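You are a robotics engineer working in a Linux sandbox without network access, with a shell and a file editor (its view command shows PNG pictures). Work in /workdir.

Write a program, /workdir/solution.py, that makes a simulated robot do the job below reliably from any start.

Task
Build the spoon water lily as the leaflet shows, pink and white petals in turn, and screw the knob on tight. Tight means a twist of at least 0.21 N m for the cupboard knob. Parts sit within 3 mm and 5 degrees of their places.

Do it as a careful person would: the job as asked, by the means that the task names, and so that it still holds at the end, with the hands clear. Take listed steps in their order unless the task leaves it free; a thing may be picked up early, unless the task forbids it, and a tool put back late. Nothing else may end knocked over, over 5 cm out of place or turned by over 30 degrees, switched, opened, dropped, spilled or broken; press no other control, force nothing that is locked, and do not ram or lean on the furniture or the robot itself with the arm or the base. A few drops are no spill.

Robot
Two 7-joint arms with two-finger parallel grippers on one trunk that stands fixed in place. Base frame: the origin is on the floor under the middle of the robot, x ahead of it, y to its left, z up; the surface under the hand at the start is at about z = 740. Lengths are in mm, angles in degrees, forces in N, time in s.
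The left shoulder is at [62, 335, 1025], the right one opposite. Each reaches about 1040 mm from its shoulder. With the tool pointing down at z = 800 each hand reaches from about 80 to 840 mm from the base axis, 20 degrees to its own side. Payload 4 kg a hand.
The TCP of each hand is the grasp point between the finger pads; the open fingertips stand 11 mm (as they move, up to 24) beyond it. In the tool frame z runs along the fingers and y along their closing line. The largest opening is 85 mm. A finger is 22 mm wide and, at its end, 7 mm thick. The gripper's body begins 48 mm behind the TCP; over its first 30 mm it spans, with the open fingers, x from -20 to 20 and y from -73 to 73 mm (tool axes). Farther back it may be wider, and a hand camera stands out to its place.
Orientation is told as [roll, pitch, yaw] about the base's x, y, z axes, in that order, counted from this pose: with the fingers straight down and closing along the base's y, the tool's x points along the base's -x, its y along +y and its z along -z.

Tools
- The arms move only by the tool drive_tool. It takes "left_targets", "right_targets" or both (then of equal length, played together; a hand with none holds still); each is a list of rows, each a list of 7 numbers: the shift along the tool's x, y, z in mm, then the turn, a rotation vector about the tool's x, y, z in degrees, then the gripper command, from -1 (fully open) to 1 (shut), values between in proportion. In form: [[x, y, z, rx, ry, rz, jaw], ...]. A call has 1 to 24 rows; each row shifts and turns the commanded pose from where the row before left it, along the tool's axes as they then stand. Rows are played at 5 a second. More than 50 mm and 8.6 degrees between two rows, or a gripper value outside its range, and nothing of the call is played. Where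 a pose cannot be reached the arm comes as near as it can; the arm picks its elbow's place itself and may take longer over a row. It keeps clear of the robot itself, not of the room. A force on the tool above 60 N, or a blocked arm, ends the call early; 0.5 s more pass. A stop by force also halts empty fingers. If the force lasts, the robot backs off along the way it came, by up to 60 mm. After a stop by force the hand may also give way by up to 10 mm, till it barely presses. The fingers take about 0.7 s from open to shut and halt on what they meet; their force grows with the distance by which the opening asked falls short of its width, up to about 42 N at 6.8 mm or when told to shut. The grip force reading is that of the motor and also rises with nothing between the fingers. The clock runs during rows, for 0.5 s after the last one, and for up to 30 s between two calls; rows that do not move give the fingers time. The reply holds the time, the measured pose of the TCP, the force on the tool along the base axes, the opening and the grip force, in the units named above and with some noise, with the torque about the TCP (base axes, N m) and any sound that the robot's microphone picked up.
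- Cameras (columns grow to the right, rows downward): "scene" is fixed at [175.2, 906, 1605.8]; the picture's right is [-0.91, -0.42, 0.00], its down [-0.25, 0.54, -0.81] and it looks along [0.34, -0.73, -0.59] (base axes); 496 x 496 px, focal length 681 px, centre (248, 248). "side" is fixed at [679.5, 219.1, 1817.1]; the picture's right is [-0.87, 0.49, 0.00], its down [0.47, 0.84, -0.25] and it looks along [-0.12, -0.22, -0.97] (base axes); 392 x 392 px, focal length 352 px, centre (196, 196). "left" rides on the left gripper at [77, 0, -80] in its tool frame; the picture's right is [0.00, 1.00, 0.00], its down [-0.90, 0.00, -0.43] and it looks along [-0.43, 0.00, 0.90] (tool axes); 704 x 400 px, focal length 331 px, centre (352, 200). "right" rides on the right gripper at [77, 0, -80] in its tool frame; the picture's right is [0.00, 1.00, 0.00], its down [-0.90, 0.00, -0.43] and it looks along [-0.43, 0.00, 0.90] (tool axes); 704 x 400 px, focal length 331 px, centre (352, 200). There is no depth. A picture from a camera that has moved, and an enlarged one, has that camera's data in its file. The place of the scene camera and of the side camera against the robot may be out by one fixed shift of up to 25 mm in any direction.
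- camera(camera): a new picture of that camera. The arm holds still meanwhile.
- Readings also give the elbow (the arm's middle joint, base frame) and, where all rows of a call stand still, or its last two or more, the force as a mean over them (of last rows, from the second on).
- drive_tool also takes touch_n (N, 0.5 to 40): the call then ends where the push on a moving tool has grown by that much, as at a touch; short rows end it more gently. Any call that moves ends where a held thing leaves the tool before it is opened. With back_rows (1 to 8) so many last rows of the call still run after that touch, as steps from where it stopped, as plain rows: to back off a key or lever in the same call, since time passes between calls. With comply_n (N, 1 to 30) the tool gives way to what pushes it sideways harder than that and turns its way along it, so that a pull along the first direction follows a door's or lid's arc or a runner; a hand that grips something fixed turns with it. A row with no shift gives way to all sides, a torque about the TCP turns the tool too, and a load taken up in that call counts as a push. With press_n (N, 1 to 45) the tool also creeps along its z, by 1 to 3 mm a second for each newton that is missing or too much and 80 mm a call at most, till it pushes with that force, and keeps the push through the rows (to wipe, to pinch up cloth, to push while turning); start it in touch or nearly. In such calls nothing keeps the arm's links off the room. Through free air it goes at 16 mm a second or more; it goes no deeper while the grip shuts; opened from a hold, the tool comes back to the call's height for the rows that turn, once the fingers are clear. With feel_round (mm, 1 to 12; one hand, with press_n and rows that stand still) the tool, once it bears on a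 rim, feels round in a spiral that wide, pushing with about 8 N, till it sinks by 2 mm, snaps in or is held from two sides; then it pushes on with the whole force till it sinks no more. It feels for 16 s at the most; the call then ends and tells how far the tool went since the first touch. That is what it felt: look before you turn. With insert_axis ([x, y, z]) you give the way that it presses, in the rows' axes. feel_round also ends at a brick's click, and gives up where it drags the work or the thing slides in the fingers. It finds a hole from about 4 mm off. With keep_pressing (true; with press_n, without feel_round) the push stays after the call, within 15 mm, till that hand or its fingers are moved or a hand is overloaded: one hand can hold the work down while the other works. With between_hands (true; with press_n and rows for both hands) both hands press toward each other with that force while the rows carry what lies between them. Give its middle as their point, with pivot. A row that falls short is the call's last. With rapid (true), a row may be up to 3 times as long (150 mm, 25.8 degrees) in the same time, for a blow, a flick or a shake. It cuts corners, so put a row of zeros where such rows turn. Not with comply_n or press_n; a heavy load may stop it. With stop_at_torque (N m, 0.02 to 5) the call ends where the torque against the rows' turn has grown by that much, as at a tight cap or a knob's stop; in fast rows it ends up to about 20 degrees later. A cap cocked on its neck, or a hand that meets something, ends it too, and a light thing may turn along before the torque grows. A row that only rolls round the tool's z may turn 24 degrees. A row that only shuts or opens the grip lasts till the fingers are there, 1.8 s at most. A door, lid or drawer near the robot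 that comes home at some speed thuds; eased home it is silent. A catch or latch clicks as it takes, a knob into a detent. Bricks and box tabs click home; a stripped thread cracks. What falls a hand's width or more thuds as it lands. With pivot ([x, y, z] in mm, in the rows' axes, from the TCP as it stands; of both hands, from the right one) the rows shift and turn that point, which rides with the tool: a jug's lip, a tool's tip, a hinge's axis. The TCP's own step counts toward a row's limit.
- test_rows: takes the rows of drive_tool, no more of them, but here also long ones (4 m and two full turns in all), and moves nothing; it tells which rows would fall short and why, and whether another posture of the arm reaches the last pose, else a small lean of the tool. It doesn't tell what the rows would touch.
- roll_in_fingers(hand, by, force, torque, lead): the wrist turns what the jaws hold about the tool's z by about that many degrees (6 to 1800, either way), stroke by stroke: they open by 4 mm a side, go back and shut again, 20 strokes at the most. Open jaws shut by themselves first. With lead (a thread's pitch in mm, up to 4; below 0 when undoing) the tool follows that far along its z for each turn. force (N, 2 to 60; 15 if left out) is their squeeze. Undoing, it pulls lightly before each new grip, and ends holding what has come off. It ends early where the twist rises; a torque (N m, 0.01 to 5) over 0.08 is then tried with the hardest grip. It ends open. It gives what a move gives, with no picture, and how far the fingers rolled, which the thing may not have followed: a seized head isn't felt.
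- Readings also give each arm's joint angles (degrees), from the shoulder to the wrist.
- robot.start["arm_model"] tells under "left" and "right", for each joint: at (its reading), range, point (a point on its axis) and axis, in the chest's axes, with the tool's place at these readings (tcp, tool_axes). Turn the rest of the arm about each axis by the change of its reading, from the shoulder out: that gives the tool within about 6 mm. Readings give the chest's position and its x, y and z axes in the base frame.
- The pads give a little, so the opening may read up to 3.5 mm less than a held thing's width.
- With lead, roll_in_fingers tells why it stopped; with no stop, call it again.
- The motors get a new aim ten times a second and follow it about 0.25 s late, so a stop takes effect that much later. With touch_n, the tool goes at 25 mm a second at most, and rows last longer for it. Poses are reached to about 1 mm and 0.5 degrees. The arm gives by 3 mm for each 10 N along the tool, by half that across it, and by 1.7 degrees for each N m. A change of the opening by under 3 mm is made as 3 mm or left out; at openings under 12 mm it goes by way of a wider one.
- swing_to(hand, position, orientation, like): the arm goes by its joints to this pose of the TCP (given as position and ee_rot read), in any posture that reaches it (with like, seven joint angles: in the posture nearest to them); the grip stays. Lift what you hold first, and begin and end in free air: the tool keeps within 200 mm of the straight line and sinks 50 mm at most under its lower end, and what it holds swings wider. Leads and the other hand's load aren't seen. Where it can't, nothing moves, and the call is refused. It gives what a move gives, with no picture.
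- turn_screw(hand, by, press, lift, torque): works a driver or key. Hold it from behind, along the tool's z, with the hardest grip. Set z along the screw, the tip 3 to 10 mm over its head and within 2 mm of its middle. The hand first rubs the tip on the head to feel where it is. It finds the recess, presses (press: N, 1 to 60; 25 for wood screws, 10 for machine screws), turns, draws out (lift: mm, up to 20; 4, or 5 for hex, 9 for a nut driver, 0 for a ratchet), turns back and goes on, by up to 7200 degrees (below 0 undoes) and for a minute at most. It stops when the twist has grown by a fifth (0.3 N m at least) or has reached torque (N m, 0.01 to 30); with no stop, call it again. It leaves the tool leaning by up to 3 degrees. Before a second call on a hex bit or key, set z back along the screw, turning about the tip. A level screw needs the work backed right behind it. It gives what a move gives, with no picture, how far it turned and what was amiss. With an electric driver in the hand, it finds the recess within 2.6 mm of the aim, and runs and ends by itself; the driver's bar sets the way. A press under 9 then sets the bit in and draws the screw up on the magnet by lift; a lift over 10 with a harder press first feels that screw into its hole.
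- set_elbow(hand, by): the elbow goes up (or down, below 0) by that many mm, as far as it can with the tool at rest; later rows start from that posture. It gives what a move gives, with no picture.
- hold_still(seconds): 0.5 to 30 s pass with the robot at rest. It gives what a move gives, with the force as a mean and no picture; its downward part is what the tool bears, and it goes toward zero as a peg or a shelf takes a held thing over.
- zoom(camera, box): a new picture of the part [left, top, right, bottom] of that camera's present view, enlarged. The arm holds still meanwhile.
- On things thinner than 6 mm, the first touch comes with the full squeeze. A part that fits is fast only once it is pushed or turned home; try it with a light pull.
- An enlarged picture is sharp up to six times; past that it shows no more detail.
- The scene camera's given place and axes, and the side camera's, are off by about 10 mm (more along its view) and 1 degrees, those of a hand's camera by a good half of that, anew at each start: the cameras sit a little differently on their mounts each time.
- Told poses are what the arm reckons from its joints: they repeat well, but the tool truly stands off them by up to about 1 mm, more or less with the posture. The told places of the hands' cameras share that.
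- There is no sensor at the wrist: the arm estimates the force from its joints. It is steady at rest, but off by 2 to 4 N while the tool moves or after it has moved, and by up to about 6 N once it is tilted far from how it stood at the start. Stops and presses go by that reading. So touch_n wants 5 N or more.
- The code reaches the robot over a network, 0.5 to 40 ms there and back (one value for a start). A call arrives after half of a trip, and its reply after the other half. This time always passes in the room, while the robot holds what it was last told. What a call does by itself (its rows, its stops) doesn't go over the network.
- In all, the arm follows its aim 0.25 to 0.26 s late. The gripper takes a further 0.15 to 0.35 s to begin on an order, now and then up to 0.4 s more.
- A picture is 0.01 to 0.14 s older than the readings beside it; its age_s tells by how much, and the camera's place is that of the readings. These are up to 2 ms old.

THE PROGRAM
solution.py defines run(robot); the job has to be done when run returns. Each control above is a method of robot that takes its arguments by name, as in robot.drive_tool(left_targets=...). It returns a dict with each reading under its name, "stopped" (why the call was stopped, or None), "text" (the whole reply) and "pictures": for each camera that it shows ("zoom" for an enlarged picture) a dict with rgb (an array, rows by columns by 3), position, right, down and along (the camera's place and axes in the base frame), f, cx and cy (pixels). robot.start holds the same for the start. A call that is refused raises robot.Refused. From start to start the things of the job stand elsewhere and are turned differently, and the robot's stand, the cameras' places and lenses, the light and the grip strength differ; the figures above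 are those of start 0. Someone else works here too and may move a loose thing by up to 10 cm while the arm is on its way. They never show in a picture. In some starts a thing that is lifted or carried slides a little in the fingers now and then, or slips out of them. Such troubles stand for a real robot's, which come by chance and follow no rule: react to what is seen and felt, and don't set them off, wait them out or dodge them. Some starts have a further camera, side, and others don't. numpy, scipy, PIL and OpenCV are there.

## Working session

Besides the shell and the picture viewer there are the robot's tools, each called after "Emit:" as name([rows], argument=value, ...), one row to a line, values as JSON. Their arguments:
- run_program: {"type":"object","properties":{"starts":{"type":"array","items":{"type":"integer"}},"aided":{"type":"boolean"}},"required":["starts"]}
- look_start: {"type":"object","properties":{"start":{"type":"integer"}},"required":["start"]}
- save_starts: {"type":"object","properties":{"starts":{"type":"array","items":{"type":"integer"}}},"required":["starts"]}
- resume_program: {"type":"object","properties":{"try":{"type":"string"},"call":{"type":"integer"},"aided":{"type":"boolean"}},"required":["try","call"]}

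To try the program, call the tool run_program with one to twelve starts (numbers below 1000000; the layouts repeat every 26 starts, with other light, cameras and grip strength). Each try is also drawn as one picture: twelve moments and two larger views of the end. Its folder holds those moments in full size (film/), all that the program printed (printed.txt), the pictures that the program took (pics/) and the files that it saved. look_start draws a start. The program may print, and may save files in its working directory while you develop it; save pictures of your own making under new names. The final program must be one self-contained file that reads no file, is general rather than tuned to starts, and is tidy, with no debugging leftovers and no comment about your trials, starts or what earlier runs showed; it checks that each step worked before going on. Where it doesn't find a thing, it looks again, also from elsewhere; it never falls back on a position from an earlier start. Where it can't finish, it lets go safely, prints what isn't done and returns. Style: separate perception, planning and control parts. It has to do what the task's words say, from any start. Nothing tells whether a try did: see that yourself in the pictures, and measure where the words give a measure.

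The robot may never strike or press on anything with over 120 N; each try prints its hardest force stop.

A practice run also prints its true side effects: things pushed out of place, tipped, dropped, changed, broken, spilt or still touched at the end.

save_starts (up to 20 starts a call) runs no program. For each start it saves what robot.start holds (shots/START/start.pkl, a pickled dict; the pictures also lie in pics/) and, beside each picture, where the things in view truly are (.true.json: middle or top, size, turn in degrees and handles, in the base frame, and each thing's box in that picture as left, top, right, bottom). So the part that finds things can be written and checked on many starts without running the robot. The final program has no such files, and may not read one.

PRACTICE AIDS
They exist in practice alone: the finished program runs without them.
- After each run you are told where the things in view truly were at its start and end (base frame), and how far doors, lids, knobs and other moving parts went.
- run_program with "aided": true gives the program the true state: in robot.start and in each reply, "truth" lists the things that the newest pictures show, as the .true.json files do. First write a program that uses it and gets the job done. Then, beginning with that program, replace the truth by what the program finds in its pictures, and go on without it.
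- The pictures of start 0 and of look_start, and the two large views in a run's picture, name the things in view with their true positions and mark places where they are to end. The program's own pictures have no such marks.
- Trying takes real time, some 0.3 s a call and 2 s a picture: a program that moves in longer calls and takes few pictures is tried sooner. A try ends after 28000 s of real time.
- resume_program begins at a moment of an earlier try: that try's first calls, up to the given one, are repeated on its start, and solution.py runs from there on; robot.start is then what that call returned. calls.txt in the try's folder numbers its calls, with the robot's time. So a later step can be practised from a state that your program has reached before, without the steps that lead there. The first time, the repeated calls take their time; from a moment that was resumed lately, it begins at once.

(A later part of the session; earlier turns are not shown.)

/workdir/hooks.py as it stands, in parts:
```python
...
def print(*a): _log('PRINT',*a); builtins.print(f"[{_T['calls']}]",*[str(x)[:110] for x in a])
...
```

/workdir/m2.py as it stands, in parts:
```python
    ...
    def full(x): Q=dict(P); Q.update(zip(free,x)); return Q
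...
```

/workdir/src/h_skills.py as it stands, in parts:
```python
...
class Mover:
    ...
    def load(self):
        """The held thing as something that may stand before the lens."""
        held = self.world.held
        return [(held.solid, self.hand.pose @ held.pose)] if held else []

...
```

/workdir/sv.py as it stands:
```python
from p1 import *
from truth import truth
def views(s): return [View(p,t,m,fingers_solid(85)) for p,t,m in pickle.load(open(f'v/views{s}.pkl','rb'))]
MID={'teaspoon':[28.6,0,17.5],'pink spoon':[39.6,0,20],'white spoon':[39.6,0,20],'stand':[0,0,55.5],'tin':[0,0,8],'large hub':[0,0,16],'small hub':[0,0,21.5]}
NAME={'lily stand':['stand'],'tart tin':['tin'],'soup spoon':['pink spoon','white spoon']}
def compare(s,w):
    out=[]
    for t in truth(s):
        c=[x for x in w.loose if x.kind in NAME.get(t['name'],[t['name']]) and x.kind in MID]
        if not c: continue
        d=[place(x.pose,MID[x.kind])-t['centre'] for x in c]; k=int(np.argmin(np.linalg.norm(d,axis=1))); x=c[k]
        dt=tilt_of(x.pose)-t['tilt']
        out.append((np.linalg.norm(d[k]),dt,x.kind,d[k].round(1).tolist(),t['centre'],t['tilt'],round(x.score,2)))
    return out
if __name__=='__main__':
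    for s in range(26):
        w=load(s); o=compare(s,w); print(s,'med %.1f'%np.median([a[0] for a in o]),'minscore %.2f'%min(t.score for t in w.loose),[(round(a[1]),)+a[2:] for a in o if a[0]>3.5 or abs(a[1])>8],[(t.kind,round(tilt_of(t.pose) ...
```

```bash
cd /workdir; cat src/h_skills.py
```

```text
# ======================================================================================
# Control: getting about and looking round
# ======================================================================================

class Mover:
    """Moves one hand at a time over the table; the other one waits at its side."""

    # for each hand: y of the camera, and y of the middle of its picture
    STATIONS = {"right": ((-390, -465), (-220, -240), (-40, -40)), "left": ((470, 520), (280, 295), (100, 100))}
    # height, yaw, and the angles aside and up at which a thing shows
    ORBIT = ((245, 90, 0, 0), (245, 80, 28, 12), (420, 0, 0, 15), (245, 0, 28, 12), (245, 0, -28, 12),
             (245, -75, 0, 15))

    def __init__(self, robot):
        readings, self.world = dict(robot.start), World()
        self.hands = {name: Hand(robot, name, readings, self.world.ground) for name in PARKED}
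        self.hand = self.hands["left"]
        self.world.ground.glance([hand.view_from(hand.lens) for hand in self.hands.values()])
        self.planner = Planner(self.world, {name: hand.arm for name, hand in self.hands.items()})

    def router(self):
        body = hand_points(round(self.hand.opening), True)
        if self.world.held:
            body = np.vstack([body, self.world.held.points])
        return Router(self.hand.arm, body, self.planner.heights(), bool(self.world.held))

    def rise(self):
        """Lifts the hand to cruising height."""
        top = self.router().overhead([self.hand.pose])
        self.hand.move(top[0] if top else raised(self.hand.pose, 60))

    def travel(self, *path):
        """Brings the hand to cruising height over the beginning of a path."""
        self.rise()
        router = self.router()
        top = router.overhead(path)
        postures = top and router.swings(self.hand.posture, top[1])
        expect(postures, "the arm finds no way there", NoWay)
        for posture in postures[:-1]:
            self.hand.swing(posture)
        self.hand.swing(postures[-1], top[0])

    def lower(self, tool):
        self.hand.move(tool, pace=10, touch_n=14)

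    def go_to_best(self, tools, costs=0.0):
        """Goes to the best of some poses in the free air; returns whether it reaches any."""
        for tool in itertools.islice(self.router().ranked(tools, self.hand.posture, costs), 4):
            with contextlib.suppress(NoWay):
                self.travel(tool)
                return True
        return False

    def park(self):
        side = PARKED[self.hand.name]
        if np.linalg.norm((side - self.hand.pose[:3, 3])[:2]) > 10 or self.hand.pose[2, 3] < side[2] - 10:
            options = list(itertools.product((0, 50, 100), (90 * self.hand.side, 180)))
            tools = [shift(side + higher * Z) @ turn(Z, yaw) @ TOOL_DOWN for higher, yaw in options]
            expect(self.go_to_best(tools, np.array(options)[:, 0] / 100), "the hand can't be parked")

    def use(self, name):
        if name != self.hand.name:
            self.park()
            self.hand = self.hands[name]

    def station_view(self, y, middle):
        camera = camera_pose([520, y, TABLE + 410], [600, middle, TABLE], self.hand.side * Y)
        self.travel(camera @ inverse(CAMERA_MOUNT))
        return self.hand.look_sharply()

    def calibrate(self):
        """Measures where the camera sits on the hand, by looking at one thing with the wrist turned many ways."""
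        def awkwardness(thing):
            return (np.linalg.norm(thing.centre[:2] - [540, 200 * self.hand.side]) / 800 - thing.score
                    + sum(same_place(thing, other) for other in tried) + (tilt_of(thing.pose) > 90))

        tried = []
        for station in self.STATIONS[self.hand.name][1:] * 2:
            view = self.station_view(*station)
            found = [thing for thing, _ in sightings(view, ["pink spoon", "teaspoon", "large hub", "small hub"], [])]
            if found:
                tried.append(min(found, key=awkwardness))
                if self.calibrate_on(tried[-1]):
                    return
        raise Setback(f"the {self.hand.name} camera could not be calibrated")

    def calibrate_on(self, thing):
        hand, marks, miss = self.hand, [], np.inf
        for height, yaw, aside, up in self.ORBIT:
            if self.go_to_best([looking_down(thing.centre, height, hand.side * yaw - 90, hand.side * aside, up)]):
                view = hand.look(thing.points, 25)
                guesses = [shift(offset) @ thing.pose for offset in corners((-10, 0, 10), (-10, 0, 10), [0])]
                fit = best_fit(thing.solid, guesses, [view], [8, 8, 8, 2, 2, 4], (3, 1.5, 0.8, 0.4, 0.3))
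                if fit.score > FOUND:
                    seen = inverse(view.camera) @ fit.pose
                    marks.append((view.tool, place(seen, centre_of(thing.kind))))
                    hand.mount, miss = fit_mount(marks)
                    thing.pose = view.tool @ hand.mount @ seen
        if len(marks) < len(self.ORBIT) - 1 or miss > 0.7:
            hand.mount = CAMERA_MOUNT
        return hand.mount is not CAMERA_MOUNT

    def survey(self):
        views = []
        for name, stations in self.STATIONS.items():
            self.use(name)
            self.rise()
            self.hand.grip(WIDEST)
            if self.hand.mount is CAMERA_MOUNT:
                self.calibrate()
            views += [self.station_view(*station) for station in stations]
        self.world.survey(views)

    def view_over(self, point, height=290.0, side=None):
        """A sharp view of a point from about straight above, or from a side; None if there is none."""
        self.rise()
        if not self.world.held:
            self.hand.grip(WIDEST)
        inward = unit((self.hand.arm.shoulder - point) * [1, 1, 0])
        top = point + height * Z + (0 if side is None else place(turn(Z, side), 0.45 * height * X))
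        options = list(itertools.product((0, 60, 120, 200), range(0, 360, 45)))
        tools = [camera_pose(top + back * inward, point, turn(Z, yaw)[:3, 0]) @ turn(X, -10) @ inverse(CAMERA_MOUNT)
                 for back, yaw in options]
        return self.hand.look_sharply() if self.go_to_best(tools, np.array(options)[:, 0] / 200) else None

    def look_over(self, point, height=290.0, sides=(90, -90)):
        """Brings what is known of a place up to date, with the hand on its side of the table."""
        if not self.world.held and point[1] * self.hand.side < -150:
            self.use("left" if point[1] > 0 else "right")
        views = [self.view_over(point, height, side) for side in sides]
        if any(views):
            self.world.review([view for view in views if view])

    def load(self):
        """The held thing as something that may stand before the lens."""
        held = self.world.held
        return [(held.solid, self.hand.pose @ held.pose)] if held else []

    def find_lily(self):
        for side in (None, 180, 90, -90):
            view = self.view_over(self.world.crown.centre, 330, side)
            if view and self.world.follow_lily([view], self.load()):
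                return
        raise Setback("the lily is nowhere to be seen")


# ======================================================================================
# Control: taking parts, building them in and putting them down
# ======================================================================================

class Handler(Mover):
    HOVER, NEAR = 35.0, 13.0
    TIGHT, WELL_TIGHT = 0.21, 0.28      # N m; the second leaves room for the error of the measure

    def __init__(self, robot):
        super().__init__(robot)
        self.grasp = None
        self.firm = False       # whether the present hold is good for building the thing in
        self.gripped = None     # how the held thing sat in the fingers when it last slid or was taken
        self.aim = None         # the tool's pose for the grasp or the seat at hand
        self.lost_at = None     # where a thing was last known to be
        self.twist = 0.0        # what the knob has been tightened with

    def obstacles(self, *without):
        """All that may hide something from the camera at present."""
        return as_obstacles(self.world.others(*without)) + ([] if self.world.held in without else self.load())

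    def lose(self, thing, why):
        self.lost_at = thing.centre
        self.world.forget(thing)
        raise Setback(f"the {thing.kind} {why}")

    def reach_for(self, pick):
        """Brings the fingertips to just before a thing."""
        self.use(pick.hand)
        hand, world, thing, grasp = self.hand, self.world, pick.thing, pick.grasp
        planned, self.aim = self.planner.pick_cost(hand.name, thing, grasp), thing.pose @ grasp.tool
        self.rise()
        hand.grip(grasp.opening)
        self.travel(raised(grasp.backed(self.aim), self.HOVER), grasp.backed(self.aim))
        self.lost_at = thing.centre
        world.review([hand.look()])
        expect(thing in world.things, f"the {thing.kind} is no longer where it was")
        if thing in world.lily:
            self.lower(raised(thing.pose @ grasp.tool, self.HOVER))
            self.measure_base(world.crown, [hand.look(world.crown.points, 10)], 3.0)
        else:
            self.close_in(thing, grasp)
        expect(self.planner.pick_cost(hand.name, thing, grasp) < max(planned + 1, Planner.DETOUR),
               f"there is less room round the {thing.kind} than it seemed")
        hand.settle(grasp.backed(thing.pose @ grasp.tool, 8), fingertip(grasp.width) * Z)

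    def seize(self, pick):
        self.reach_for(pick)
        hand, thing, grasp = self.hand, pick.thing, pick.grasp
        hand.line(thing.pose @ grasp.tool, pace=2, still=1, touch_n=7)
        arrived = np.linalg.norm((hand.pose - thing.pose @ grasp.tool)[:3, 3]) < 2.5
        if arrived:
            hand.grip(0)
        if not arrived or not max(grasp.width - 6, 1.5) < hand.opening < grasp.width + 2.5:
            hand.grip(grasp.opening)
            hand.move(grasp.backed(hand.pose, self.NEAR))
            self.lose(thing, "is not between the fingers as it should be" if arrived else "is barred to the fingers")
        self.world.forget(thing)

    def take(self, pick):
        self.seize(pick)
        self.grasp, self.firm = replace(pick.grasp, reach=0.0), pick.grasp.firm
        self.gripped = inverse(self.hand.pose) @ pick.thing.pose
        self.world.held, self.lost_at = Thing(pick.thing.kind, self.gripped), None
        self.hand.move(pick.grasp.backed(self.hand.pose), pace=10)
        self.hand.move(raised(self.hand.pose, self.HOVER), pace=15)
        self.aim = None
        self.check_hold()

    def drag(self, pick):
        """Moves the lily or a rack just over the table."""
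        self.seize(pick)
        hand, world, start = self.hand, self.world, self.hand.pose
        if not hand.line(raised(start, 4), pace=2):
            hand.line(shift(pick.pull) @ raised(start, 4), pace=3, still=1, touch_n=15)
        pull = (hand.pose - start)[:3, 3] * [1, 1, 0]
        hand.line(shift(pull) @ start, pace=2, still=2)
        hand.grip(pick.grasp.opening)
        world.moved[pick.thing.kind] += pull
        if pick.thing in world.lily:
            world.move_lily(pick.thing, shift(pull) @ pick.thing.pose)
        else:
            world.loose.append(Thing(pick.thing.kind, shift(pull) @ pick.thing.pose))
        hand.move(raised(hand.pose, 2 * self.HOVER), pace=10)
        self.aim = self.lost_at = None
        if pick.thing in world.lily:
            self.find_lily()
        self.look_over(pick.thing.centre, 330.0)

    def line_up(self, pick):
        """Turns the small hub on the rod, so that its slots stand over the petals as the leaflet shows."""
        self.seize(pick)
        hand, hub = self.hand, pick.thing
        turned = hub.pose @ turn(Z, misalignment(self.world))
        hand.line(turned @ inverse(hub.pose) @ hand.pose, still=2)
        self.world.move_lily(hub, turned)
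        hand.grip(pick.grasp.opening)
        hand.move(raised(hand.pose, self.HOVER), pace=10)
        self.aim = self.lost_at = None
        self.measure_base(hub, [hand.look(hub.points, 10)], 3.0)

    def push(self, pick):
        """Pushes a spoon over the table with the shut fingers."""
        self.reach_for(pick)
        hand, thing = self.hand, pick.thing
        hand.move(thing.pose @ pick.grasp.tool, pace=2, still=1, touch_n=7)
        self.world.forget(thing)
        hand.line(shift(pick.pull) @ thing.pose @ pick.grasp.tool, pace=4, touch_n=9)
        hand.line(shift(-5 * unit(pick.pull)) @ hand.pose, pace=5, touch_n=9)
        self.planner.failures[hand.name].append(self.aim)
        self.aim, self.lost_at = None, thing.centre + pick.pull
        hand.move(raised(hand.pose, self.HOVER), pace=10)

    def close_in(self, thing, grasp):
        """Comes down to just before a thing, measuring it on the way."""
        self.lower(raised(grasp.backed(thing.pose @ grasp.tool, self.NEAR), self.HOVER - self.NEAR))
        views = [self.hand.look(thing.points, 10)]
        seen = refit_lying(thing, views[0], views, (2, 1, 0.5, 0.3), self.world.others(thing))
        if seen.score < FOUND:
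            self.lose(thing, "is no longer where it was")
        if not grasp.width:
            otherwise = np.linalg.norm(seen.centre - thing.centre) > 6
            pose = shift((seen.centre - thing.centre) * [1, 1, 0]) @ thing.pose
        elif "spoon" in thing.kind:
            otherwise, pose = gap_between(thing, seen.pose) > 8, seen.pose
        else:
            otherwise = angle_between(seen.pose[:3, 2], thing.pose[:3, 2]) > 12
            pose = shift(seen.centre - thing.centre) @ thing.pose
        thing.pose = seen.pose if otherwise else pose
        expect(not otherwise, f"the {thing.kind} lies otherwise than it seemed")
        near = grasp.backed(thing.pose @ grasp.tool, self.NEAR)
        expect(self.planner.reaches(self.hand.name, near), f"the arm has no room to take the {thing.kind} so")
        self.lower(near)
        if grasp.width:
            views, others = views + [self.hand.look(thing.points)], self.obstacles(thing)
            fit = fit_solid(thing.solid, pose, views[1:], lying_slack(thing, 1), (1, 0.5), others)
            if fit.score < 0.35 and fit.count > 20:
                self.lose(thing, "is no longer where it was")
            thing.pose = fit_solid(thing.solid, pose, views, lying_slack(thing, 1.5), (1.5, 0.7, 0.4, 0.3), others).pose
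            thing.pose = grounded(thing, views[-1])

    def check_hold(self):
        """Measures how the held thing sits in the fingers. If it has slid and little of it shows,
        the hold is no longer trusted."""
        hand, held = self.hand, self.world.held
        views, others = [hand.look(place(hand.pose, held.points), 8)], self.obstacles(held)
        expect(self.is_holding(), f"the {held.kind} has slipped out")
        slack, blurs = [1, 1, 1, 3, 3, 3] if "spoon" in held.kind else [2, 2, 2, 3, 4, 3], (2, 1, 0.5, 0.3)
        fit = fit_solid(held.solid, hand.pose @ self.gripped, views, slack, blurs, others)
        if fit.score < 0.6:
            tips = shift(0, 0, fingertip(self.grasp.width) - 3)
            guesses = [hand.pose @ shift(x, 0, z) @ tips @ turn(Y, angle) @ inverse(tips) @ self.gripped
                       for x, z, angle in itertools.product((-5, 0, 5), (-5, 0, 5), range(-24, 25, 12))]
            other = best_fit(held.solid, guesses, views, [2, 2, 2, 3, 4, 3], blurs, others)
            fit = other if other.score > fit.score + 0.15 and other.count > 0.75 * fit.count else fit
        held.pose = inverse(hand.pose) @ fit.pose
        slid = gap_between(held, self.gripped)
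        if fit.score < 0.45 or (slid > 5 and fit.count < 60):
            self.firm = False
        elif slid > 2.5 and fit.count >= 60:
            self.gripped = held.pose

    def is_holding(self):
        return self.hand.opening > max(self.grasp.width - 7, 1.0)

    def tool_for(self, seat, height=0.0):
        return raised(seat.pose, height) @ inverse(self.world.held.pose)

    def height_over(self, seat):
        return (self.hand.pose @ self.world.held.pose - seat.pose)[2, 3]

    def choose_seat(self, seats):
        return self.planner.best_seat(self.hand.name, self.world.held, self.grasp.width, seats)

    def let_go(self, rise):
        """Opens the fingers and backs away; returns the thing at the place where it was left."""
        hand, thing = self.hand, Thing(self.world.held.kind, self.hand.pose @ self.world.held.pose)
        hand.grip(max(self.grasp.width + 6, 14))
        self.world.held, self.lost_at = None, thing.centre
        hand.move(self.grasp.backed(hand.pose, self.NEAR), pace=5)
        hand.move(raised(hand.pose, rise - self.NEAR), pace=15)
        return thing

    def put_down(self, wanted):
        """Lays the held thing on a free spot, so that it can be taken anew for a wanted seat."""
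        kind = self.world.held.kind
        choices = (seats + [Seat(raised(seat.pose, 7), seat.rise, cost=seat.cost + 4) for seat in seats]
                   for seats in self.planner.resting_seats(kind, wanted))
        seat = next(filter(None, map(self.choose_seat, choices)), None)
        expect(seat, f"there is no place to put the {kind} down")
        self.travel(self.tool_for(seat, seat.rise), self.tool_for(seat))
        self.lower(self.tool_for(seat, seat.rise))
        self.check_hold()
        if not self.hand.line(self.tool_for(seat, 10), pace=5, touch_n=10):
            self.hand.line(self.tool_for(seat, 0.3), pace=2, still=1, touch_n=6)
        self.let_go(self.HOVER)

    def peek(self, seat):
        """Looks past the held thing at the place where it is to go in."""
        hand, held, base = self.hand, self.world.held, seat.base
        top = self.router().overhead([self.tool_for(seat, seat.rise), self.tool_for(seat)])
        expect(top, "the arm finds no way to the lily")
        mouth = place(seat.pose, ring(5, seat.entry, 8))
        body = place(base.pose, base.solid.pieces[0].points[::3]) + 3 * Z
        hubs = as_obstacles(self.world.built("large hub", "small hub"))
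        offsets = np.vstack([np.zeros(3), *(ring(radius, 0, 8) for radius in (30, 55, 80))])
        tools, shown = [shift(offset) @ top[0] for offset in offsets], []
        for tool in tools:
            view, load = hand.view_from(hand.lens, tool), [(held.solid, tool @ held.pose)]
            shown.append(view.shows(body, load, 3).mean() + view.shows(mouth, load + hubs, -0.5).mean())
        costs = np.linalg.norm(offsets, axis=1) / 150 - 2 * np.array(shown)
        expect(self.go_to_best(tools, costs), "the arm finds no way to the lily")
        self.measure_base(base, [hand.look(base.points, 10)], 3.0)

    def measure_base(self, base, views, doubt):
        """Measures the lily by one of its parts, which may be off by some mm and, if a hub, turned."""
        slack = doubt * np.array([1, 1, 0.3, 0.05, 0.05, 1.5])
        turns = doubt * np.array([0, -3, 3, -6, 6] if "hub" in base.kind and doubt > 1 else [0])
        fit = best_fit(base.solid, [base.pose @ turn(Z, angle) for angle in turns], views, slack, (doubt, 1, 0.5, 0.3),
                       self.obstacles(base), doubt=lambda pose: angle_between(pose[:3, 0], base.pose[:3, 0]) / 400)
        if fit.score < 0.45:
            self.find_lily()
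            raise Setback(f"the {base.kind} is not where it was")
        self.world.move_lily(base, fit.pose)

    def seat_now(self, slots):
        """The best seat for the held part, rather in one of these slots."""
        seats = seats_for(self.world.held.kind, self.world)
        for seat in seats:
            seat.cost = 0.0 if seat.slot in slots else 3.0
        return self.choose_seat(seats)

    def build_in(self, wanted):
        """Puts the held part into the lily; returns whether it can be brought there as it is held."""
        slots = [seat.slot for seat in wanted]
        seat = self.seat_now(slots)
        if seat:
            self.peek(seat)
            self.check_hold()
            seat = self.seat_now([seat.slot])
        if not seat or not self.firm or (self.world.held.kind == "knob" and not self.holds_squarely()):
            return False
        self.aim = self.tool_for(seat)
        self.approach(seat)
        seat = self.insert(seat)
        if self.world.held.kind == "knob":
            self.screw_on()
        else:
            thing = self.let_go(self.HOVER)
            expect(self.confirm(thing.kind, [seat], [self.hand.look(thing.points)]),
                   f"the {thing.kind} does not sit in its place")
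        self.aim = self.lost_at = None
        return True

    def holds_squarely(self):
        """Whether the held part's axis is that of the tool."""
        pose = self.world.held.pose
        return abs(pose[0, 3]) < 1.5 and abs(pose[0, 2]) < np.sin(np.radians(4))

    def approach(self, seat):
        hover = self.tool_for(seat, seat.rise)
        top = self.router().overhead([hover, self.tool_for(seat)])
        expect(top, "the arm finds no way to the lily")
        if np.linalg.norm(rotation_vector(inverse(self.hand.pose) @ top[0])) < 15:
            self.hand.move(top[0], pace=20)
        else:
            self.travel(hover, self.tool_for(seat))
        self.lower(hover)

    def insert(self, seat):
        """Brings the held part down into its seat; returns that seat as last measured."""
        hand, held, base = self.hand, self.world.held, seat.base
        for attempt in range(3):
            self.check_hold()
            expect(self.firm, f"the {held.kind} has slid in the fingers")
            if seat.slot is not None:
                self.measure_base(base, [hand.look(base.points)], 1.0)
                seat = slot_seat(base, seat.slot)
            hand.move(self.tool_for(seat, seat.entry + 3), pace=10, touch_n=10)
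            hand.settle(self.tool_for(seat, seat.entry + 3), held.pose[:3, 3])
            hand.line(self.tool_for(seat, -4), pace=3, touch_n=7)
            expect(self.is_holding(), f"the {held.kind} has slipped out")
            entered = self.height_over(seat) < seat.entry - 4      # drawn out now, it could take its base along
            if (attempt or entered) and self.height_over(seat) > 1.5:
                hand.play([[0] * 6] * 5, press_n=8, feel_round=3, insert_axis=hand.downward)
            if self.height_over(seat) < max(seat.entry - 4, 1.5):
                return seat
            hand.move(raised(hand.pose, seat.rise - self.height_over(seat)), pace=8)
        self.firm = False
        raise Setback(f"the {held.kind} does not go in")

    def confirm(self, kind, seats, views):
        """Checks that a part sits in one of these seats, if need be from other sides as well."""
        enough = 0.68 if "spoon" in kind else FOUND
        for side in (None, 90, -90, 180):
            if views:
                fits = [fit_solid(SHAPES[kind], seat.pose, views[-2:], [1.5, 1.5, 1.5, 2, 3, 3], (2, 1, 0.5, 0.3),
                                  self.obstacles()) for seat in seats]
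                fit, seat = max(zip(fits, seats), key=lambda pair: pair[0].score)
                off = inverse(seat.pose) @ fit.pose
                level = tilt_of(off) < (6 if "spoon" in kind else 12)
                if fit.score > enough and np.linalg.norm(off[:3, 3]) < 3 and level and kind != "knob":
                    pose = fit.pose if "spoon" in kind else seat.pose @ turn(Z, heading(off[:, 0]))
                    self.world.lily.append(Thing(kind, pose))
                    return True
            if side != 180:
                views = views + list(filter(None, [self.view_over(Thing(kind, seats[0].pose).centre, 220, side)]))
        if views and fit.score > enough:
            self.world.loose.append(Thing(kind, fit.pose))
        return False

    def screw_on(self):
        """Turns the knob down its thread and tightens it. The hand is set square anew after every two turns."""
        hand, square, turns, twists = self.hand, self.hand.pose, 0.0, [0.0]
        while max(twists) < self.WELL_TIGHT and len(twists) < 5 and turns < 24:
            angle, stopped = hand.roll(by=720, force=15, torque=0.3, lead=KNOB_LEAD)
            turns += angle / 360
            self.square_up(raised(square, -min(turns * KNOB_LEAD, KNOB_TRAVEL)))
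            if stopped or turns * KNOB_LEAD > KNOB_TRAVEL + 3:
                twists.append(self.tighten())
        self.twist = max(twists)
        self.world.lily.append(self.let_go(self.HOVER))

    def square_up(self, square):
        """Brings the open hand back onto the axis of a pose, with room for the wrist to turn on."""
        self.hand.grip(self.grasp.opening)
        for share in (0.0, 0.5, 1.0):
            turned = self.hand.pose @ turn(Z, share * (-35 - self.hand.wrist_roll))
            self.hand.move(square @ turn(Z, heading((inverse(square) @ turned)[:, 0])), touch_n=12)

    def tighten(self):
        """Turns the knob on with the hardest grip, by one of its lobes at the most; returns the greatest twist,
        taken as a mean over some steps and set against that of the same steps in the free air."""
        twists, means = self.hand.twists(2.0), []
        free = np.mean(list(itertools.islice(twists, 10)))
        self.hand.grip(0)
        expect(self.is_holding(), "the knob has come off")
        borne = list(itertools.islice(twists, 7))
        while len(borne) < 24 and max(means, default=0) < self.WELL_TIGHT:
            borne.append(next(twists))
            means.append(np.mean(borne[-8:]) - free)
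        self.hand.grip(self.grasp.opening)
        return max(means)
```

```bash
cd /workdir; cat src/i_job.py src/g_hand.py
```

```text
# ======================================================================================
# The job
# ======================================================================================

class GiveUp(Exception):
    """The job can't be finished."""


class Job(Handler):
    """The leaflet's steps in their order."""

    PATIENCE = 20               # moves and tries for one part
    VANTAGES = [np.array([x, y, TABLE]) for y in (-450, -150, 150, 450) for x in (400, 720)]

    def __init__(self, robot):
        super().__init__(robot)
        self.linings_left = 3

    def lacking(self, kinds):
        return [kind for kind in kinds if len(self.world.built(kind)) < LOOKS[kind].count]

    def next_kinds(self):
        return next(filter(None, map(self.lacking, STEPS)), [])

    def do(self):
        while self.next_kinds():
            self.persist(self.advance)
        if self.twist < self.TIGHT:
            raise GiveUp("the knob does not get tight")

    def persist(self, step):
        """Repeats a step till it tells that it has worked."""
        for _ in range(self.PATIENCE):
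            try:
                if step():
                    return
            except (Setback, ValueError, cv2.error) as setback:     # the last two: a picture that is of no use
                print(f"Trying again: {setback}.")
                self.recover()
        raise GiveUp("a step keeps failing")

    def recover(self):
        self.hand.rest(1.0)
        if self.aim is not None:
            self.planner.failures[self.hand.name].append(self.aim)
            self.aim = None
        if self.world.held and not self.is_holding():
            self.lost_at = place(self.hand.pose, self.world.held.centre) * [1, 1, 0] + (TABLE + 10) * Z
            self.world.held = None

    def advance(self):
        """One move toward the next part's being built in; returns whether it is."""
        world, kinds, built = self.world, self.next_kinds(), len(self.world.lily)
        if world.held:
            return self.deliver(seats_for(world.held.kind, world) if world.held.kind in kinds else [])
        self.find(kinds)
        if kinds == ["stand"]:
            world.lily = world.lying("stand")
            world.forget(world.crown)
        if len(world.lily) > built:
            return True
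        pick = self.choose_pick(kinds)
        if pick.pull is not None:
            (self.drag if pick.grasp.width else self.push)(pick)
        elif pick.thing in world.lily:
            self.linings_left -= 1
            self.line_up(pick)
        else:
            self.take(pick)
            self.firm &= pick.direct
            return self.deliver(pick.seats)
        return False

    def deliver(self, wanted):
        """Builds the held part in, or else puts it down at a better place."""
        if wanted and self.firm and self.build_in(wanted):
            return True
        self.put_down(wanted)
        return False

    def choose_pick(self, kinds):
        pick = (self.planner.stand_pick()
                or (self.linings_left and self.planner.lining_pick())
                or (self.world.built("large hub") and self.planner.clearing_pick())
                or self.planner.next_pick(kinds, self.hand.name))
        if not pick:
            self.lose(self.world.lying(*kinds)[0], "can't be taken as it seems to lie")
        return pick

    def find(self, kinds):
        """Looks for what has been lost, and makes sure that all parts of these kinds are known."""
        def lacks(some):
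            return sorted(set(some) & set(self.world.missing()))

        if self.world.ground.edges is None:
            self.survey()
        if self.lost_at is not None:
            if self.world.lily and np.linalg.norm((self.lost_at - self.world.crown.centre)[:2]) < 100:
                for kind in lacks(kinds):
                    self.confirm(kind, seats_for(kind, self.world), [])
            for point in [self.lost_at, *(self.lost_at + ring(130, 0, 4))]:
                if lacks(PARTS):
                    self.look_over(point)
            self.lost_at = None
        for point in self.world.ground.unknown_places()[:4] + self.VANTAGES:
            if lacks(kinds):
                self.look_over(point, 340.0)
        if lacks(kinds):
            self.world.vanished.clear()
            self.survey()
        if lacks(kinds):
            raise GiveUp(f"a {lacks(kinds)[0]} is nowhere to be seen")

    def withdraw(self):
        """Puts down what the hand holds, and clears the table; returns whether that is done."""
        if self.world.held:
            self.put_down([])
        self.park()
        return True


def run(robot):
    job = Job(robot)
    try:
        job.do()
        print(f"The lily is built, and its knob is tightened with about {job.twist:.2f} N m.")
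    except GiveUp as reason:
        print(f"Stopped: {reason}. Not built in: {', '.join(job.lacking(PARTS)) or 'nothing'}.")
    try:
        job.persist(job.withdraw)
    except GiveUp:
        print("The hand could not be brought to its side.")


# ======================================================================================
# Control: one hand's moves, grip and camera
# ======================================================================================

class Setback(Exception):
    """A step has not worked; the job may go on after a new look."""


class NoWay(Setback):
    """The arm can't get to where it is wanted."""


def expect(condition, otherwise, setback=Setback):
    if not condition:
        raise setback(otherwise)


class Hand:
    """One arm of the robot, as it last reported itself."""

    GIVE = 1.7                  # degrees for each N m

    def __init__(self, robot, name, readings, ground):
        self.robot, self.name, self.readings = robot, name, readings
        self.arm = Arm(robot.start, name, ground)
        self.mount, self.side = CAMERA_MOUNT, np.sign(PARKED[name][1])
        self.jaw = 1 - 2 * min(self.opening / WIDEST, 1)
        self.lens = robot.start["pictures"][name]

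    def reading(self, what):
        return self.readings[f"{self.name}_{what}"]

    @property
    def pose(self):
        return pose_from_reading(self.reading("position"), self.reading("ee_rot"))

    @property
    def posture(self):
        return np.array(self.reading("joint angles"))

    @property
    def wrist_roll(self):
        """How far the last joint stands from its middle, counted about the tool's z."""
        return self.posture[6] * np.sign(self.arm.axes[6] @ self.arm.tool[:3, 2])

    @property
    def opening(self):
        return float(self.reading("width"))

    @property
    def downward(self):
        """Straight down, in the tool's axes."""
        return (-self.pose[2, :3]).tolist()

    def call(self, control, **arguments):
        try:
            reply = getattr(self.robot, control)(**arguments)
        except self.robot.Refused as refusal:
            raise NoWay(f"{control} was refused: {refusal}") from refusal
        self.readings.update(reply)
        return reply

    def play(self, rows, **options):
        """Plays rows of six numbers with the present grip; returns why they were stopped, if so."""
        rows = [[*map(float, row), self.jaw] for row in rows]
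        for first in range(0, len(rows), 24):
            reply = self.call("drive_tool", **{f"{self.name}_targets": rows[first:first + 24]}, **options)
            if reply["stopped"]:
                return reply["stopped"]
        return None

    def line(self, target, pace=30.0, still=0, **options):
        """Moves the tool straight to a pose, by at most pace mm a row, then rests some rows."""
        way = inverse(self.pose) @ target
        count = int(max(np.linalg.norm(way[:3, 3]) / pace, np.linalg.norm(rotation_vector(way)) / 7)) + 1
        stations = [blend(np.eye(4), way, k / count) for k in range(count + 1)]
        steps = [inverse(a) @ b for a, b in zip(stations, stations[1:])]
        return self.play([[*step[:3, 3], *rotation_vector(step)] for step in steps] + [[0] * 6] * still, **options)

    def settle(self, target, point=(0, 0, 0), tolerance=0.4):
        """Corrects the tool's pose till a point that rides on it is where the target puts it."""
        for _ in range(5):
            miss = np.linalg.norm(place(self.pose, point) - place(target, point))
            if miss < tolerance and np.linalg.norm(rotation_vector(inverse(self.pose) @ target)) < 0.6:
                break
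            self.line(blend(self.pose, target, 1.0 if miss > 2 else 0.75), pace=10, still=2)

    def move(self, target, **options):
        """A straight move that should meet nothing."""
        if np.linalg.norm(target - self.pose) > 0.05:
            stopped = self.line(target, **options)
            expect(not stopped, f"a move was stopped: {stopped}")

    def swing(self, posture, target=None, halvings=3):
        """Goes by the joints to a posture, in shorter swings if need be."""
        target = self.arm.forward(posture[None])[0][0] if target is None else target
        position, orientation = reading_from_pose(target)
        try:
            stopped = self.call("swing_to", hand=self.name, position=position, orientation=orientation,
                                like=posture.tolist())["stopped"]
            expect(not stopped, f"a swing was stopped: {stopped}")
        except NoWay:
            if not halvings:
                raise
            self.swing((self.posture + posture) / 2, None, halvings - 1)
            self.swing(posture, target, halvings - 1)

    def rest(self, seconds=0.5):
        self.call("hold_still", seconds=seconds)

    def grip(self, opening):
        jaw = float(np.clip(1 - 2 * opening / WIDEST, -1, 1))
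        if jaw != self.jaw:
            self.jaw = jaw
            self.play([[0] * 6])

    def roll(self, **arguments):
        """Turns what is between the fingers stroke by stroke; returns how far, and why that stopped, if so."""
        reply = self.call("roll_in_fingers", hand=self.name, **arguments)
        self.jaw = 1 - 2 * self.opening / WIDEST
        return abs(reply["fingers rolled"]), reply["stopped"]

    def twists(self, step):
        """Rolls the wrist on by steps; after each, yields the torque against it. That is the mean of two rough
        measures, the arm's own estimate and how far it gives, and has an offset."""
        aim = self.pose
        while True:
            self.play([[0, 0, 0, 0, 0, step]] + [[0] * 6] * 2)
            aim = aim @ turn(Z, step)
            behind = rotation_vector(inverse(self.pose) @ aim)[2]
            yield (behind / self.GIVE - self.pose[:3, 2] @ self.reading("ft_torque")) / 2

    def view_from(self, picture, tool=None):
        return View(picture, self.pose if tool is None else tool, self.mount, fingers_solid(round(self.opening)))

    def look(self, points=None, margin=6.0):
        """A picture of the hand's camera, enlarged on the given points with a margin in mm."""
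        self.rest()
        whole = self.view_from(self.lens)
        if points is not None:
            pixels = np.clip(whole.project(points), 0, whole.size)
            span = np.ptp(pixels, axis=0) + 2 * margin * whole.scale_at(np.mean(points, axis=0))
            size = whole.size * max((span / whole.size).max(), 1 / 6)
            if size[0] < 0.9 * whole.size[0]:
                first = np.clip((pixels.min(0) + pixels.max(0) - size) / 2, 0, whole.size - size)
                box = [*first.tolist(), *(first + size).tolist()]
                return self.view_from(self.robot.zoom(camera=self.name, box=box)["pictures"]["zoom"])
        return self.view_from(self.robot.camera(camera=self.name)["pictures"][self.name])

    def look_sharply(self):
        """The whole picture of the hand's camera, put together from enlarged quarters."""
        self.rest()
        picture = self.robot.camera(camera=self.name)["pictures"][self.name]
        height, width = (side // 2 for side in picture["rgb"].shape[:2])
        boxes = [[left, top, left + width, top + height] for top in (0, height) for left in (0, width)]
        tiles = [self.robot.zoom(camera=self.name, box=box)["pictures"]["zoom"] for box in boxes]
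        return self.view_from(sharpened(picture, tiles))
```

```bash
cd /workdir; cat src/a_geometry.py | sed -n 1,200p | grep -n "ROOM\|TABLE" ; grep -n "def shows_wood" -B3 -A22 src/c_fit.py; grep -n "table_tones" -A10 src/c_fit.py | head -60; cat src/f_route.py; cat t2.py; cat st.py; cat vw.py; ls runs/065_start226 runs/065_start226/pics | head -60
```

```text
79-        """Light, red and yellow at rows and columns of points."""
80-        return np.log(self.sample(self.project(points))) @ TONES
81-
82:    def shows_wood(self, points):
83-        """Whether rows and columns of points have the table's colour, or what glare leaves of it."""
84-        light, red, yellow = (self.tones(points) - self.table_tones).transpose(2, 0, 1)
85-        r, g, b = self.sample(self.project(points)).transpose(2, 0, 1)
86-        return (((np.abs(red) < 0.1) & (-0.12 < yellow) & (yellow < 0.22) & (light > -1.2))
87-                | ((r > 260) & (g > 235) & (0.7 * g < b) & (b < 0.96 * g)))
88-
89-    @functools.cached_property
90-    def table_tones(self):
91-        """The wooden table is the largest of the yellowish areas."""
92-        tones = np.log(self.smooth[::8, ::8]).reshape(-1, 3) @ TONES
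93-        order = np.argsort(tones[:, 2])
94-        return np.median(tones[order[int(0.55 * len(order)):int(0.9 * len(order))]], axis=0)
95-
96-
97-def sharpened(picture, tiles):
98-    """One large picture from enlargements of the parts of a picture, lit as that picture is."""
99-    side = round(len(tiles) ** 0.5)
100-    rough = cv2.resize(picture["rgb"], None, fx=side, fy=side).astype(np.float32)
101-    parts = [part for row in np.vsplit(rough, side) for part in np.hsplit(row, side)]
102-    for part, tile in zip(parts, tiles):
103-        fine = tile["rgb"].astype(np.float32)
104-        part[:] = fine * (cv2.GaussianBlur(part, (0, 0), 8) + 1) / (cv2.GaussianBlur(fine, (0, 0), 8) + 1)
84:        light, red, yellow = (self.tones(points) - self.table_tones).transpose(2, 0, 1)
85-        r, g, b = self.sample(self.project(points)).transpose(2, 0, 1)
86-        return (((np.abs(red) < 0.1) & (-0.12 < yellow) & (yellow < 0.22) & (light > -1.2))
87-                | ((r > 260) & (g > 235) & (0.7 * g < b) & (b < 0.96 * g)))
88-
89-    @functools.cached_property
90:    def table_tones(self):
91-        """The wooden table is the largest of the yellowish areas."""
92-        tones = np.log(self.smooth[::8, ::8]).reshape(-1, 3) @ TONES
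93-        order = np.argsort(tones[:, 2])
94-        return np.median(tones[order[int(0.55 * len(order)):int(0.9 * len(order))]], axis=0)
95-
96-
97-def sharpened(picture, tiles):
98-    """One large picture from enlargements of the parts of a picture, lit as that picture is."""
99-    side = round(len(tiles) ** 0.5)
100-    rough = cv2.resize(picture["rgb"], None, fx=side, fy=side).astype(np.float32)


# ======================================================================================
# Planning: ways through the free air
# ======================================================================================

def camera_pose(eye, target, top):
    """Looking from the eye at the target, with the picture's top toward that side."""
    along = unit(np.array(target, float) - eye)
    right = unit(np.cross(along, top))
    return frame(np.c_[right, np.cross(along, right), along], eye)


def looking_down(point, height, yaw, aside=0.0, up=15.0):
    """The tool's pose with its camera straight over a point, which shows off the picture's middle."""
    return shift(point + height * Z) @ turn(Z, yaw) @ turn(X, 180 - up) @ turn(Y, aside) @ inverse(CAMERA_MOUNT)


class Router:
    """Ways for one hand. Its body is given by points in the tool's frame, a held thing's included."""

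    CRUISE, CARRY = TABLE + 135, TABLE + 65
    LIFT = np.array([0, -1.0, 0, 0, 0, 0, 0])
    FOLD = np.array([0, -1.0, 0, 1.5, 0, -0.5, 0])
    LONGEST_SWING = np.array([45, 45, 45, 45, 45, 45, 150])

    def __init__(self, arm, body, heights, laden):
        self.arm, self.body, self.heights, self.laden = arm, body, heights, laden

    def rise_from(self, tool):
        """The way up to cruising height. A load is carried lower where nothing high is near, not to fall far."""
        points = place(tool, self.body)
        needed = np.clip(self.heights.under(points, Heights.AMPLE), self.CARRY, self.CRUISE)
        return max(((needed if self.laden else self.CRUISE) - points[:, 2]).max(), 0)

    def line_is_free(self, first, last, margin):
        count = int(np.linalg.norm((last - first)[:3, 3]) / 8) + 1
        return all(self.heights.clears(place(blend(first, last, k / count), self.body), margin)
                   for k in range(1, count + 1))

    def overhead(self, path):
        """The pose at cruising height that leads straight to a path, and the posture there; or None."""
        tool, rise = path[0], self.rise_from(path[0])
        inward = unit((self.arm.shoulder - tool[:3, 3]) * [1, 1, 0])
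        tops = [shift(share * rise * (Z + slant * inward)) @ tool
                for share, slant in ((1, 0), (1, 0.2), (1, 0.5), (0.6, 0), (0.6, 0.5), (0.3, 0), (0, 0))]
        postures, strain = self.arm.postures_along([[top, *path] for top in tops])
        for k in np.argsort(strain + 0.5 * np.arange(len(tops))):
            if np.isfinite(strain[k]) and (k == 0 or self.line_is_free(tool, tops[k], Heights.TIGHT)):
                return tops[k], postures[k, 0]
        return None

    def swing_is_free(self, postures, margin):
        between = np.vstack([np.linspace(a, b, int(np.abs(b - a).max() / 2) + 2)
                             for a, b in zip(postures, postures[1:])])
        tools, joints, _, _ = self.arm.forward(between)
        bodies = self.body @ tools[:, :3, :3].transpose(0, 2, 1) + tools[:, None, :3, 3]
        points = np.hstack([bodies, forearm_points(joints)])
        if margin == Heights.NONE:
            points = points[:, self.heights.clears(points[0, :, None], margin)]
        floor, room = min(self.CRUISE, *bodies[[0, -1], :, 2].min(1)) - 12, self.arm.wall_room(between)
        return (bodies[..., 2].min() > floor and room.min() > min(room[0], room[-1], 95) - 25 + margin[0] / 2
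                and self.heights.clears(points, margin).all())

    def swings(self, first, last):
        """The postures through which the arm gets from one posture to another; or None."""
        plain = [[]] + [[first + share * (last - first) + size * way for share in shares]
                        for size in (3, 6, 9, 12, 20, 30) for shares in ([0.5], [0], [1], [0, 1])
                        for way in (self.LIFT, self.FOLD)]
        plain.sort(key=lambda detour: self.arm.forward(np.array([first, *detour, last]))[0][:, 2, 3].max())
        chance = np.random.default_rng(0)
        odd = [[first + chance.uniform() * (last - first) + size * chance.normal(size=7)]
               for size in np.linspace(5, 40, 500)]
        for margin, detour in itertools.chain(itertools.product((Heights.WIDE, Heights.ROOMY, Heights.NONE), plain),
                                              itertools.product((Heights.ROOMY, Heights.NONE), odd)):
            postures = [first, *detour, last]
            if all((self.arm.room(posture) > -4).all() for posture in detour) and self.swing_is_free(postures, margin):
                return [posture for a, b in zip(postures, postures[1:])
                        for posture in np.linspace(a, b, int((np.abs(b - a) / self.LONGEST_SWING).max()) + 2)[1:]]
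        return None

    def ranked(self, tools, posture, costs=0.0):
        """Of some poses in the free air those that the arm reaches, the best first, weighing in the way there."""
        postures, strain = self.arm.postures_along(np.array(tools)[:, None])
        costs = costs + strain / 3 + np.nan_to_num(np.abs(postures[:, 0] - posture).max(1)) / 400
        return (tools[k] for k in np.argsort(costs)
                if np.isfinite(costs[k]) and self.heights.clears(place(tools[k], self.body), Heights.ROOMY))
from st import *
w,pl,S=state('runs/065_start226/state_1072.pkl')
print(w.ground.walls,[(t.kind,pd(t.pose)) for t in w.fixed])
arm=pl.arms['right']
for q in ([-17,73,0,27,-10,74,-116],[-17.6,63.6,0.3,27.8,-10.3,82.4,-116.7],[-21.83,64.23,0.,29.28,-20.74,77.99,-110.81],[-18.4,63.5,0.2,28.1,-18.3,79.8,-112.5],[-19,63,-1,29,-20,78,-111],[-18,62,-1,31,-20,76,-111]):
    q=np.array([q],float); T,J,_,_=arm.forward(q); W=w.ground.walls
    print(T[0,:3,3].round(),'elbow',J[0,3].round(),'wrist',J[0,5].round(),'room',arm.wall_room(q).round(),'to wall',-(J[0,[3,5],:2]@W[:,:2].T+W[:,2]).max(1).round())
from dev import *
def state(f):
    S=pickle.load(open(f,'rb')); w=World(); w.fixed,w.loose,w.lily=([Thing(*t) for t in S[k]] for k in('fixed','loose','lily')); w.ground.heights=S['H'].astype(np.float32); w.ground.edges=S['E']
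    if S['E'] is not None: w.ground.walls=S['E'][S['E'][:,2]<-450]
    return w,Planner(w,{h:Arm(S['start'],h,w.ground) for h in('left','right')}),S
def pd(p): return f"{p[:3,3].round(1)} yaw{heading(p[:,0]):.1f} tilt{tilt_of(p):.1f}"
from u5 import *
import re,os,functools
@functools.cache
def picmap(d):
    calls=[int(l.split()[0]) for l in open(d+'/calls.txt') if l.split()[-1] in('zoom','camera')]
    files=sorted([f for f in glob.glob(d+'/pics/*.png') if not os.path.basename(f).startswith('000_')],key=lambda f:int(os.path.basename(f).split('_')[0]))
    assert len(calls)==len(files),(len(calls),len(files))
    return dict(zip(calls,files))
def view_of(d,call,mount,opening):
    p=pic(picmap(d)[call]); cam=frame(np.array([p['right'],p['down'],p['along']]).T,p['position']); u,_,vt=np.linalg.svd(cam[:3,:3]); cam[:3,:3]=u@vt
    return View(p,cam@inverse(CAMERA_MOUNT),mount,fingers_solid(round(opening)))
def takes(d):
    out=[]
    for l in open(d+'/log.txt'):
        m=re.match(r'\[(\d+) \d+s\] TAKE (\w+) ([a-z ]+) \[(.*?)\].* pitch([-\d]+) roll([-\d]+) w(\d+) ',l)
        if m: out.append(dict(call=int(m[1]),hand=m[2],kind=m[3],pitch=int(m[5]),roll=int(m[6]),w=int(m[7]),lines=[],head=l.strip()))
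        elif out: out[-1]['lines'].append((int(l[1:].split()[0]),l.split('] ',1)[1].strip()))
    return out
if __name__=='__main__':
    S=collections.defaultdict(list)
    for d in sorted(glob.glob('runs/05[13]_*')):
        for t in takes(d):
            for c,l in t['lines']:
                if l.startswith('check_hold'):
                    sc=float(re.search(r'score ([\d.]+)',l)[1]); S[t['kind']].append(sc)
                    if ('UNFIRM' in l or sc<0.6) and not(d.endswith('155') and c>1200): print(d[-3:],c,t['kind'],t['pitch'],t['roll'],t['w'],l[10:])
    for k,v in S.items(): print(k,len(v),np.percentile(v,[0,2,10,50,90]))
runs/065_start226:
calls.txt
film
film.png
fit
fit_0117_close_in.jpg
fit_0127_check_hold.jpg
fit_0132_measure_base.jpg
fit_0134_check_hold.jpg
fit_0138_check_hold.jpg
fit_0151_confirm.jpg
fit_0164_close_in.jpg
fit_0174_check_hold.jpg
fit_0179_measure_base.jpg
fit_0181_check_hold.jpg
fit_0186_check_hold.jpg
fit_0195_confirm.jpg
fit_0208_close_in.jpg
fit_0218_check_hold.jpg
fit_0223_check_hold.jpg
fit_0256_close_in.jpg
fit_0266_check_hold.jpg
fit_0272_check_hold.jpg
fit_0306_close_in.jpg
fit_0316_check_hold.jpg
fit_0320_measure_base.jpg
fit_0322_check_hold.jpg
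fit_0326_check_hold.jpg
fit_0328_measure_base.jpg
fit_0335_confirm.jpg
fit_0348_close_in.jpg
fit_0358_check_hold.jpg
fit_0364_measure_base.jpg
fit_0366_check_hold.jpg
fit_0370_check_hold.jpg
fit_0372_measure_base.jpg
fit_0381_confirm.jpg
fit_0393_close_in.jpg
fit_0403_check_hold.jpg
fit_0408_measure_base.jpg
fit_0410_check_hold.jpg
fit_0414_check_hold.jpg
fit_0416_measure_base.jpg
fit_0428_confirm.jpg
fit_0439_close_in.jpg
fit_0445_check_hold.jpg
fit_0450_measure_base.jpg
fit_0452_check_hold.jpg
fit_0456_check_hold.jpg
fit_0458_measure_base.jpg
fit_0470_confirm.jpg
fit_0482_close_in.jpg
fit_0488_check_hold.jpg
fit_0493_measure_base.jpg
fit_0495_check_hold.jpg
fit_0499_check_hold.jpg
fit_0501_measure_base.jpg
fit_0513_confirm.jpg
fit_0524_close_in.jpg
fit_0534_check_hold.jpg
```

```bash
cd /workdir; cat > t3.py <<'E'
import glob,pickle,re,collections,numpy as np
R=collections.defaultdict(list)
for d in sorted(glob.glob('runs/0[456]*_start*')):
    fs=sorted(glob.glob(d+'/state_*.pkl'))
    if not fs: continue
    st=int(d.split('start')[1].split('_')[0])
    try: S=pickle.load(open(fs[len(fs)//2],'rb'))
    except Exception as e: continue
    E=S['E']
    if E is None: continue
    W=E[E[:,2]<-450]
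    out=[]
    for x in (400,716):
        ys=np.arange(-900,0,2.); P=np.c_[np.full(len(ys),x),ys]
        ins=(P@W[:,:2].T+W[:,2]).max(1)<0
        out.append(int(ys[ins][0]) if ins.any() else None)
    R[st%26].append((d[5:8],st,*out))
for k in sorted(R): print(k,' | '.join(f"{a}/{s}: {y1},{y2}" for a,s,y1,y2 in R[k]))
E
python t3.py; cat y2.py
```

```text
0 053/156: -678,-680 | 057/156: -678,-680 | 058/156: -678,-680 | 059/182: -676,-676
1 053/157: -636,-642 | 059/183: -630,-634
2 053/158: -626,-626 | 059/184: -626,-626
3 046/3: -676,-676 | 053/159: -676,-676 | 059/185: -676,-676
4 053/160: -628,-630 | 059/186: -626,-626
5 043/57: -580,-586 | 049/57: -580,-586 | 053/161: -584,-590 | 059/187: -578,-582
6 043/58: -538,-540 | 053/162: -532,-532 | 059/188: -536,-542
7 059/189: -542,-536
8 043/60: -582,-588 | 049/60: -582,-586 | 059/190: -582,-582 | 060/190: -582,-582 | 061/190: -582,-582 | 065/216: -578,-582
9 043/61: -626,-626 | 059/191: -632,-630 | 065/217: -626,-626
10 041/36: -636,-634 | 042/36: -636,-634 | 051/140: -632,-640 | 062/192: -628,-630 | 065/218: -630,-636
11 043/63: -532,-536 | 046/11: -532,-536 | 051/141: -528,-532 | 053/167: -538,-542 | 062/193: -526,-526 | 065/219: -538,-542
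12 051/142: -722,-736 | 052/142: -722,-736 | 056/168: -718,-726 | 062/194: -714,-736 | 065/220: -726,-732
13 043/65: -578,-582 | 049/65: -578,-582 | 051/143: -576,-576 | 056/169: -580,-586 | 062/195: -576,-576 | 065/221: -586,-586
14 043/66: -720,-738 | 051/144: -714,-726 | 056/170: -716,-726 | 062/196: -710,-742 | 065/222: -718,-726
15 043/67: -592,-592 | 049/67: -592,-592 | 051/145: -580,-586 | 056/171: -580,-582 | 062/197: -574,-576 | 065/223: -586,-580
16 043/68: -676,-676 | 051/146: -676,-676 | 056/172: -680,-684 | 062/198: -676,-676 | 065/224: -676,-676
17 043/69: -576,-576 | 049/69: -576,-576 | 050/69: -576,-576 | 051/147: -582,-586 | 056/173: -576,-576 | 062/199: -580,-586 | 065/225: -580,-586
18 051/148: -582,-592 | 056/174: -580,-588 | 062/200: -578,-580 | 065/226: -714,-766
19 051/149: -542,-542 | 056/175: -534,-538 | 062/201: -532,-542 | 065/227: -530,-536
20 046/20: -626,-626 | 047/20: -626,-626 | 048/20: -626,-626 | 051/150: -632,-630 | 056/176: -630,-636 | 062/202: -630,-636
21 043/73: -640,-642 | 051/151: -632,-630 | 056/177: -626,-626 | 062/203: -626,-626
22 053/152: -588,-592 | 056/178: -582,-586
23 049/75: -526,-526 | 053/153: -536,-536 | 056/179: -536,-536
24 053/154: -580,-586 | 059/180: -582,-592
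25 053/155: -630,-634 | 054/155: -630,-634 | 055/155: -630,-634 | 059/181: -626,-626
from sv import *
import sys
for s in map(int,sys.argv[1:]):
    t0=time.time(); w=World(); w.survey(views(s))
    pickle.dump(([(t.kind,t.pose,t.score) for t in w.fixed],[(t.kind,t.pose,t.score) for t in w.loose],w.ground.heights,w.ground.edges),open(f'v/w{s}.pkl','wb'))
    try: o=compare(s,w)
    except Exception as e: o=[(0,0)]
    print(s,'missing',w.missing(),'leaflet',len(w.fixed),'med %.1f'%np.median([a[0] for a in o]),'minscore %.2f'%min(t.score for t in w.loose),[(round(a[0]),round(a[1]),a[2]) for a in o if a[0]>5 or abs(a[1])>8],[(t.kind,round(tilt_of(t.pose))) for t in w.loose if tilt_of(t.pose)>(40 if 'spoon' in t.kind else 5)],'%.0fs'%(time.time()-t0),flush=True)
```

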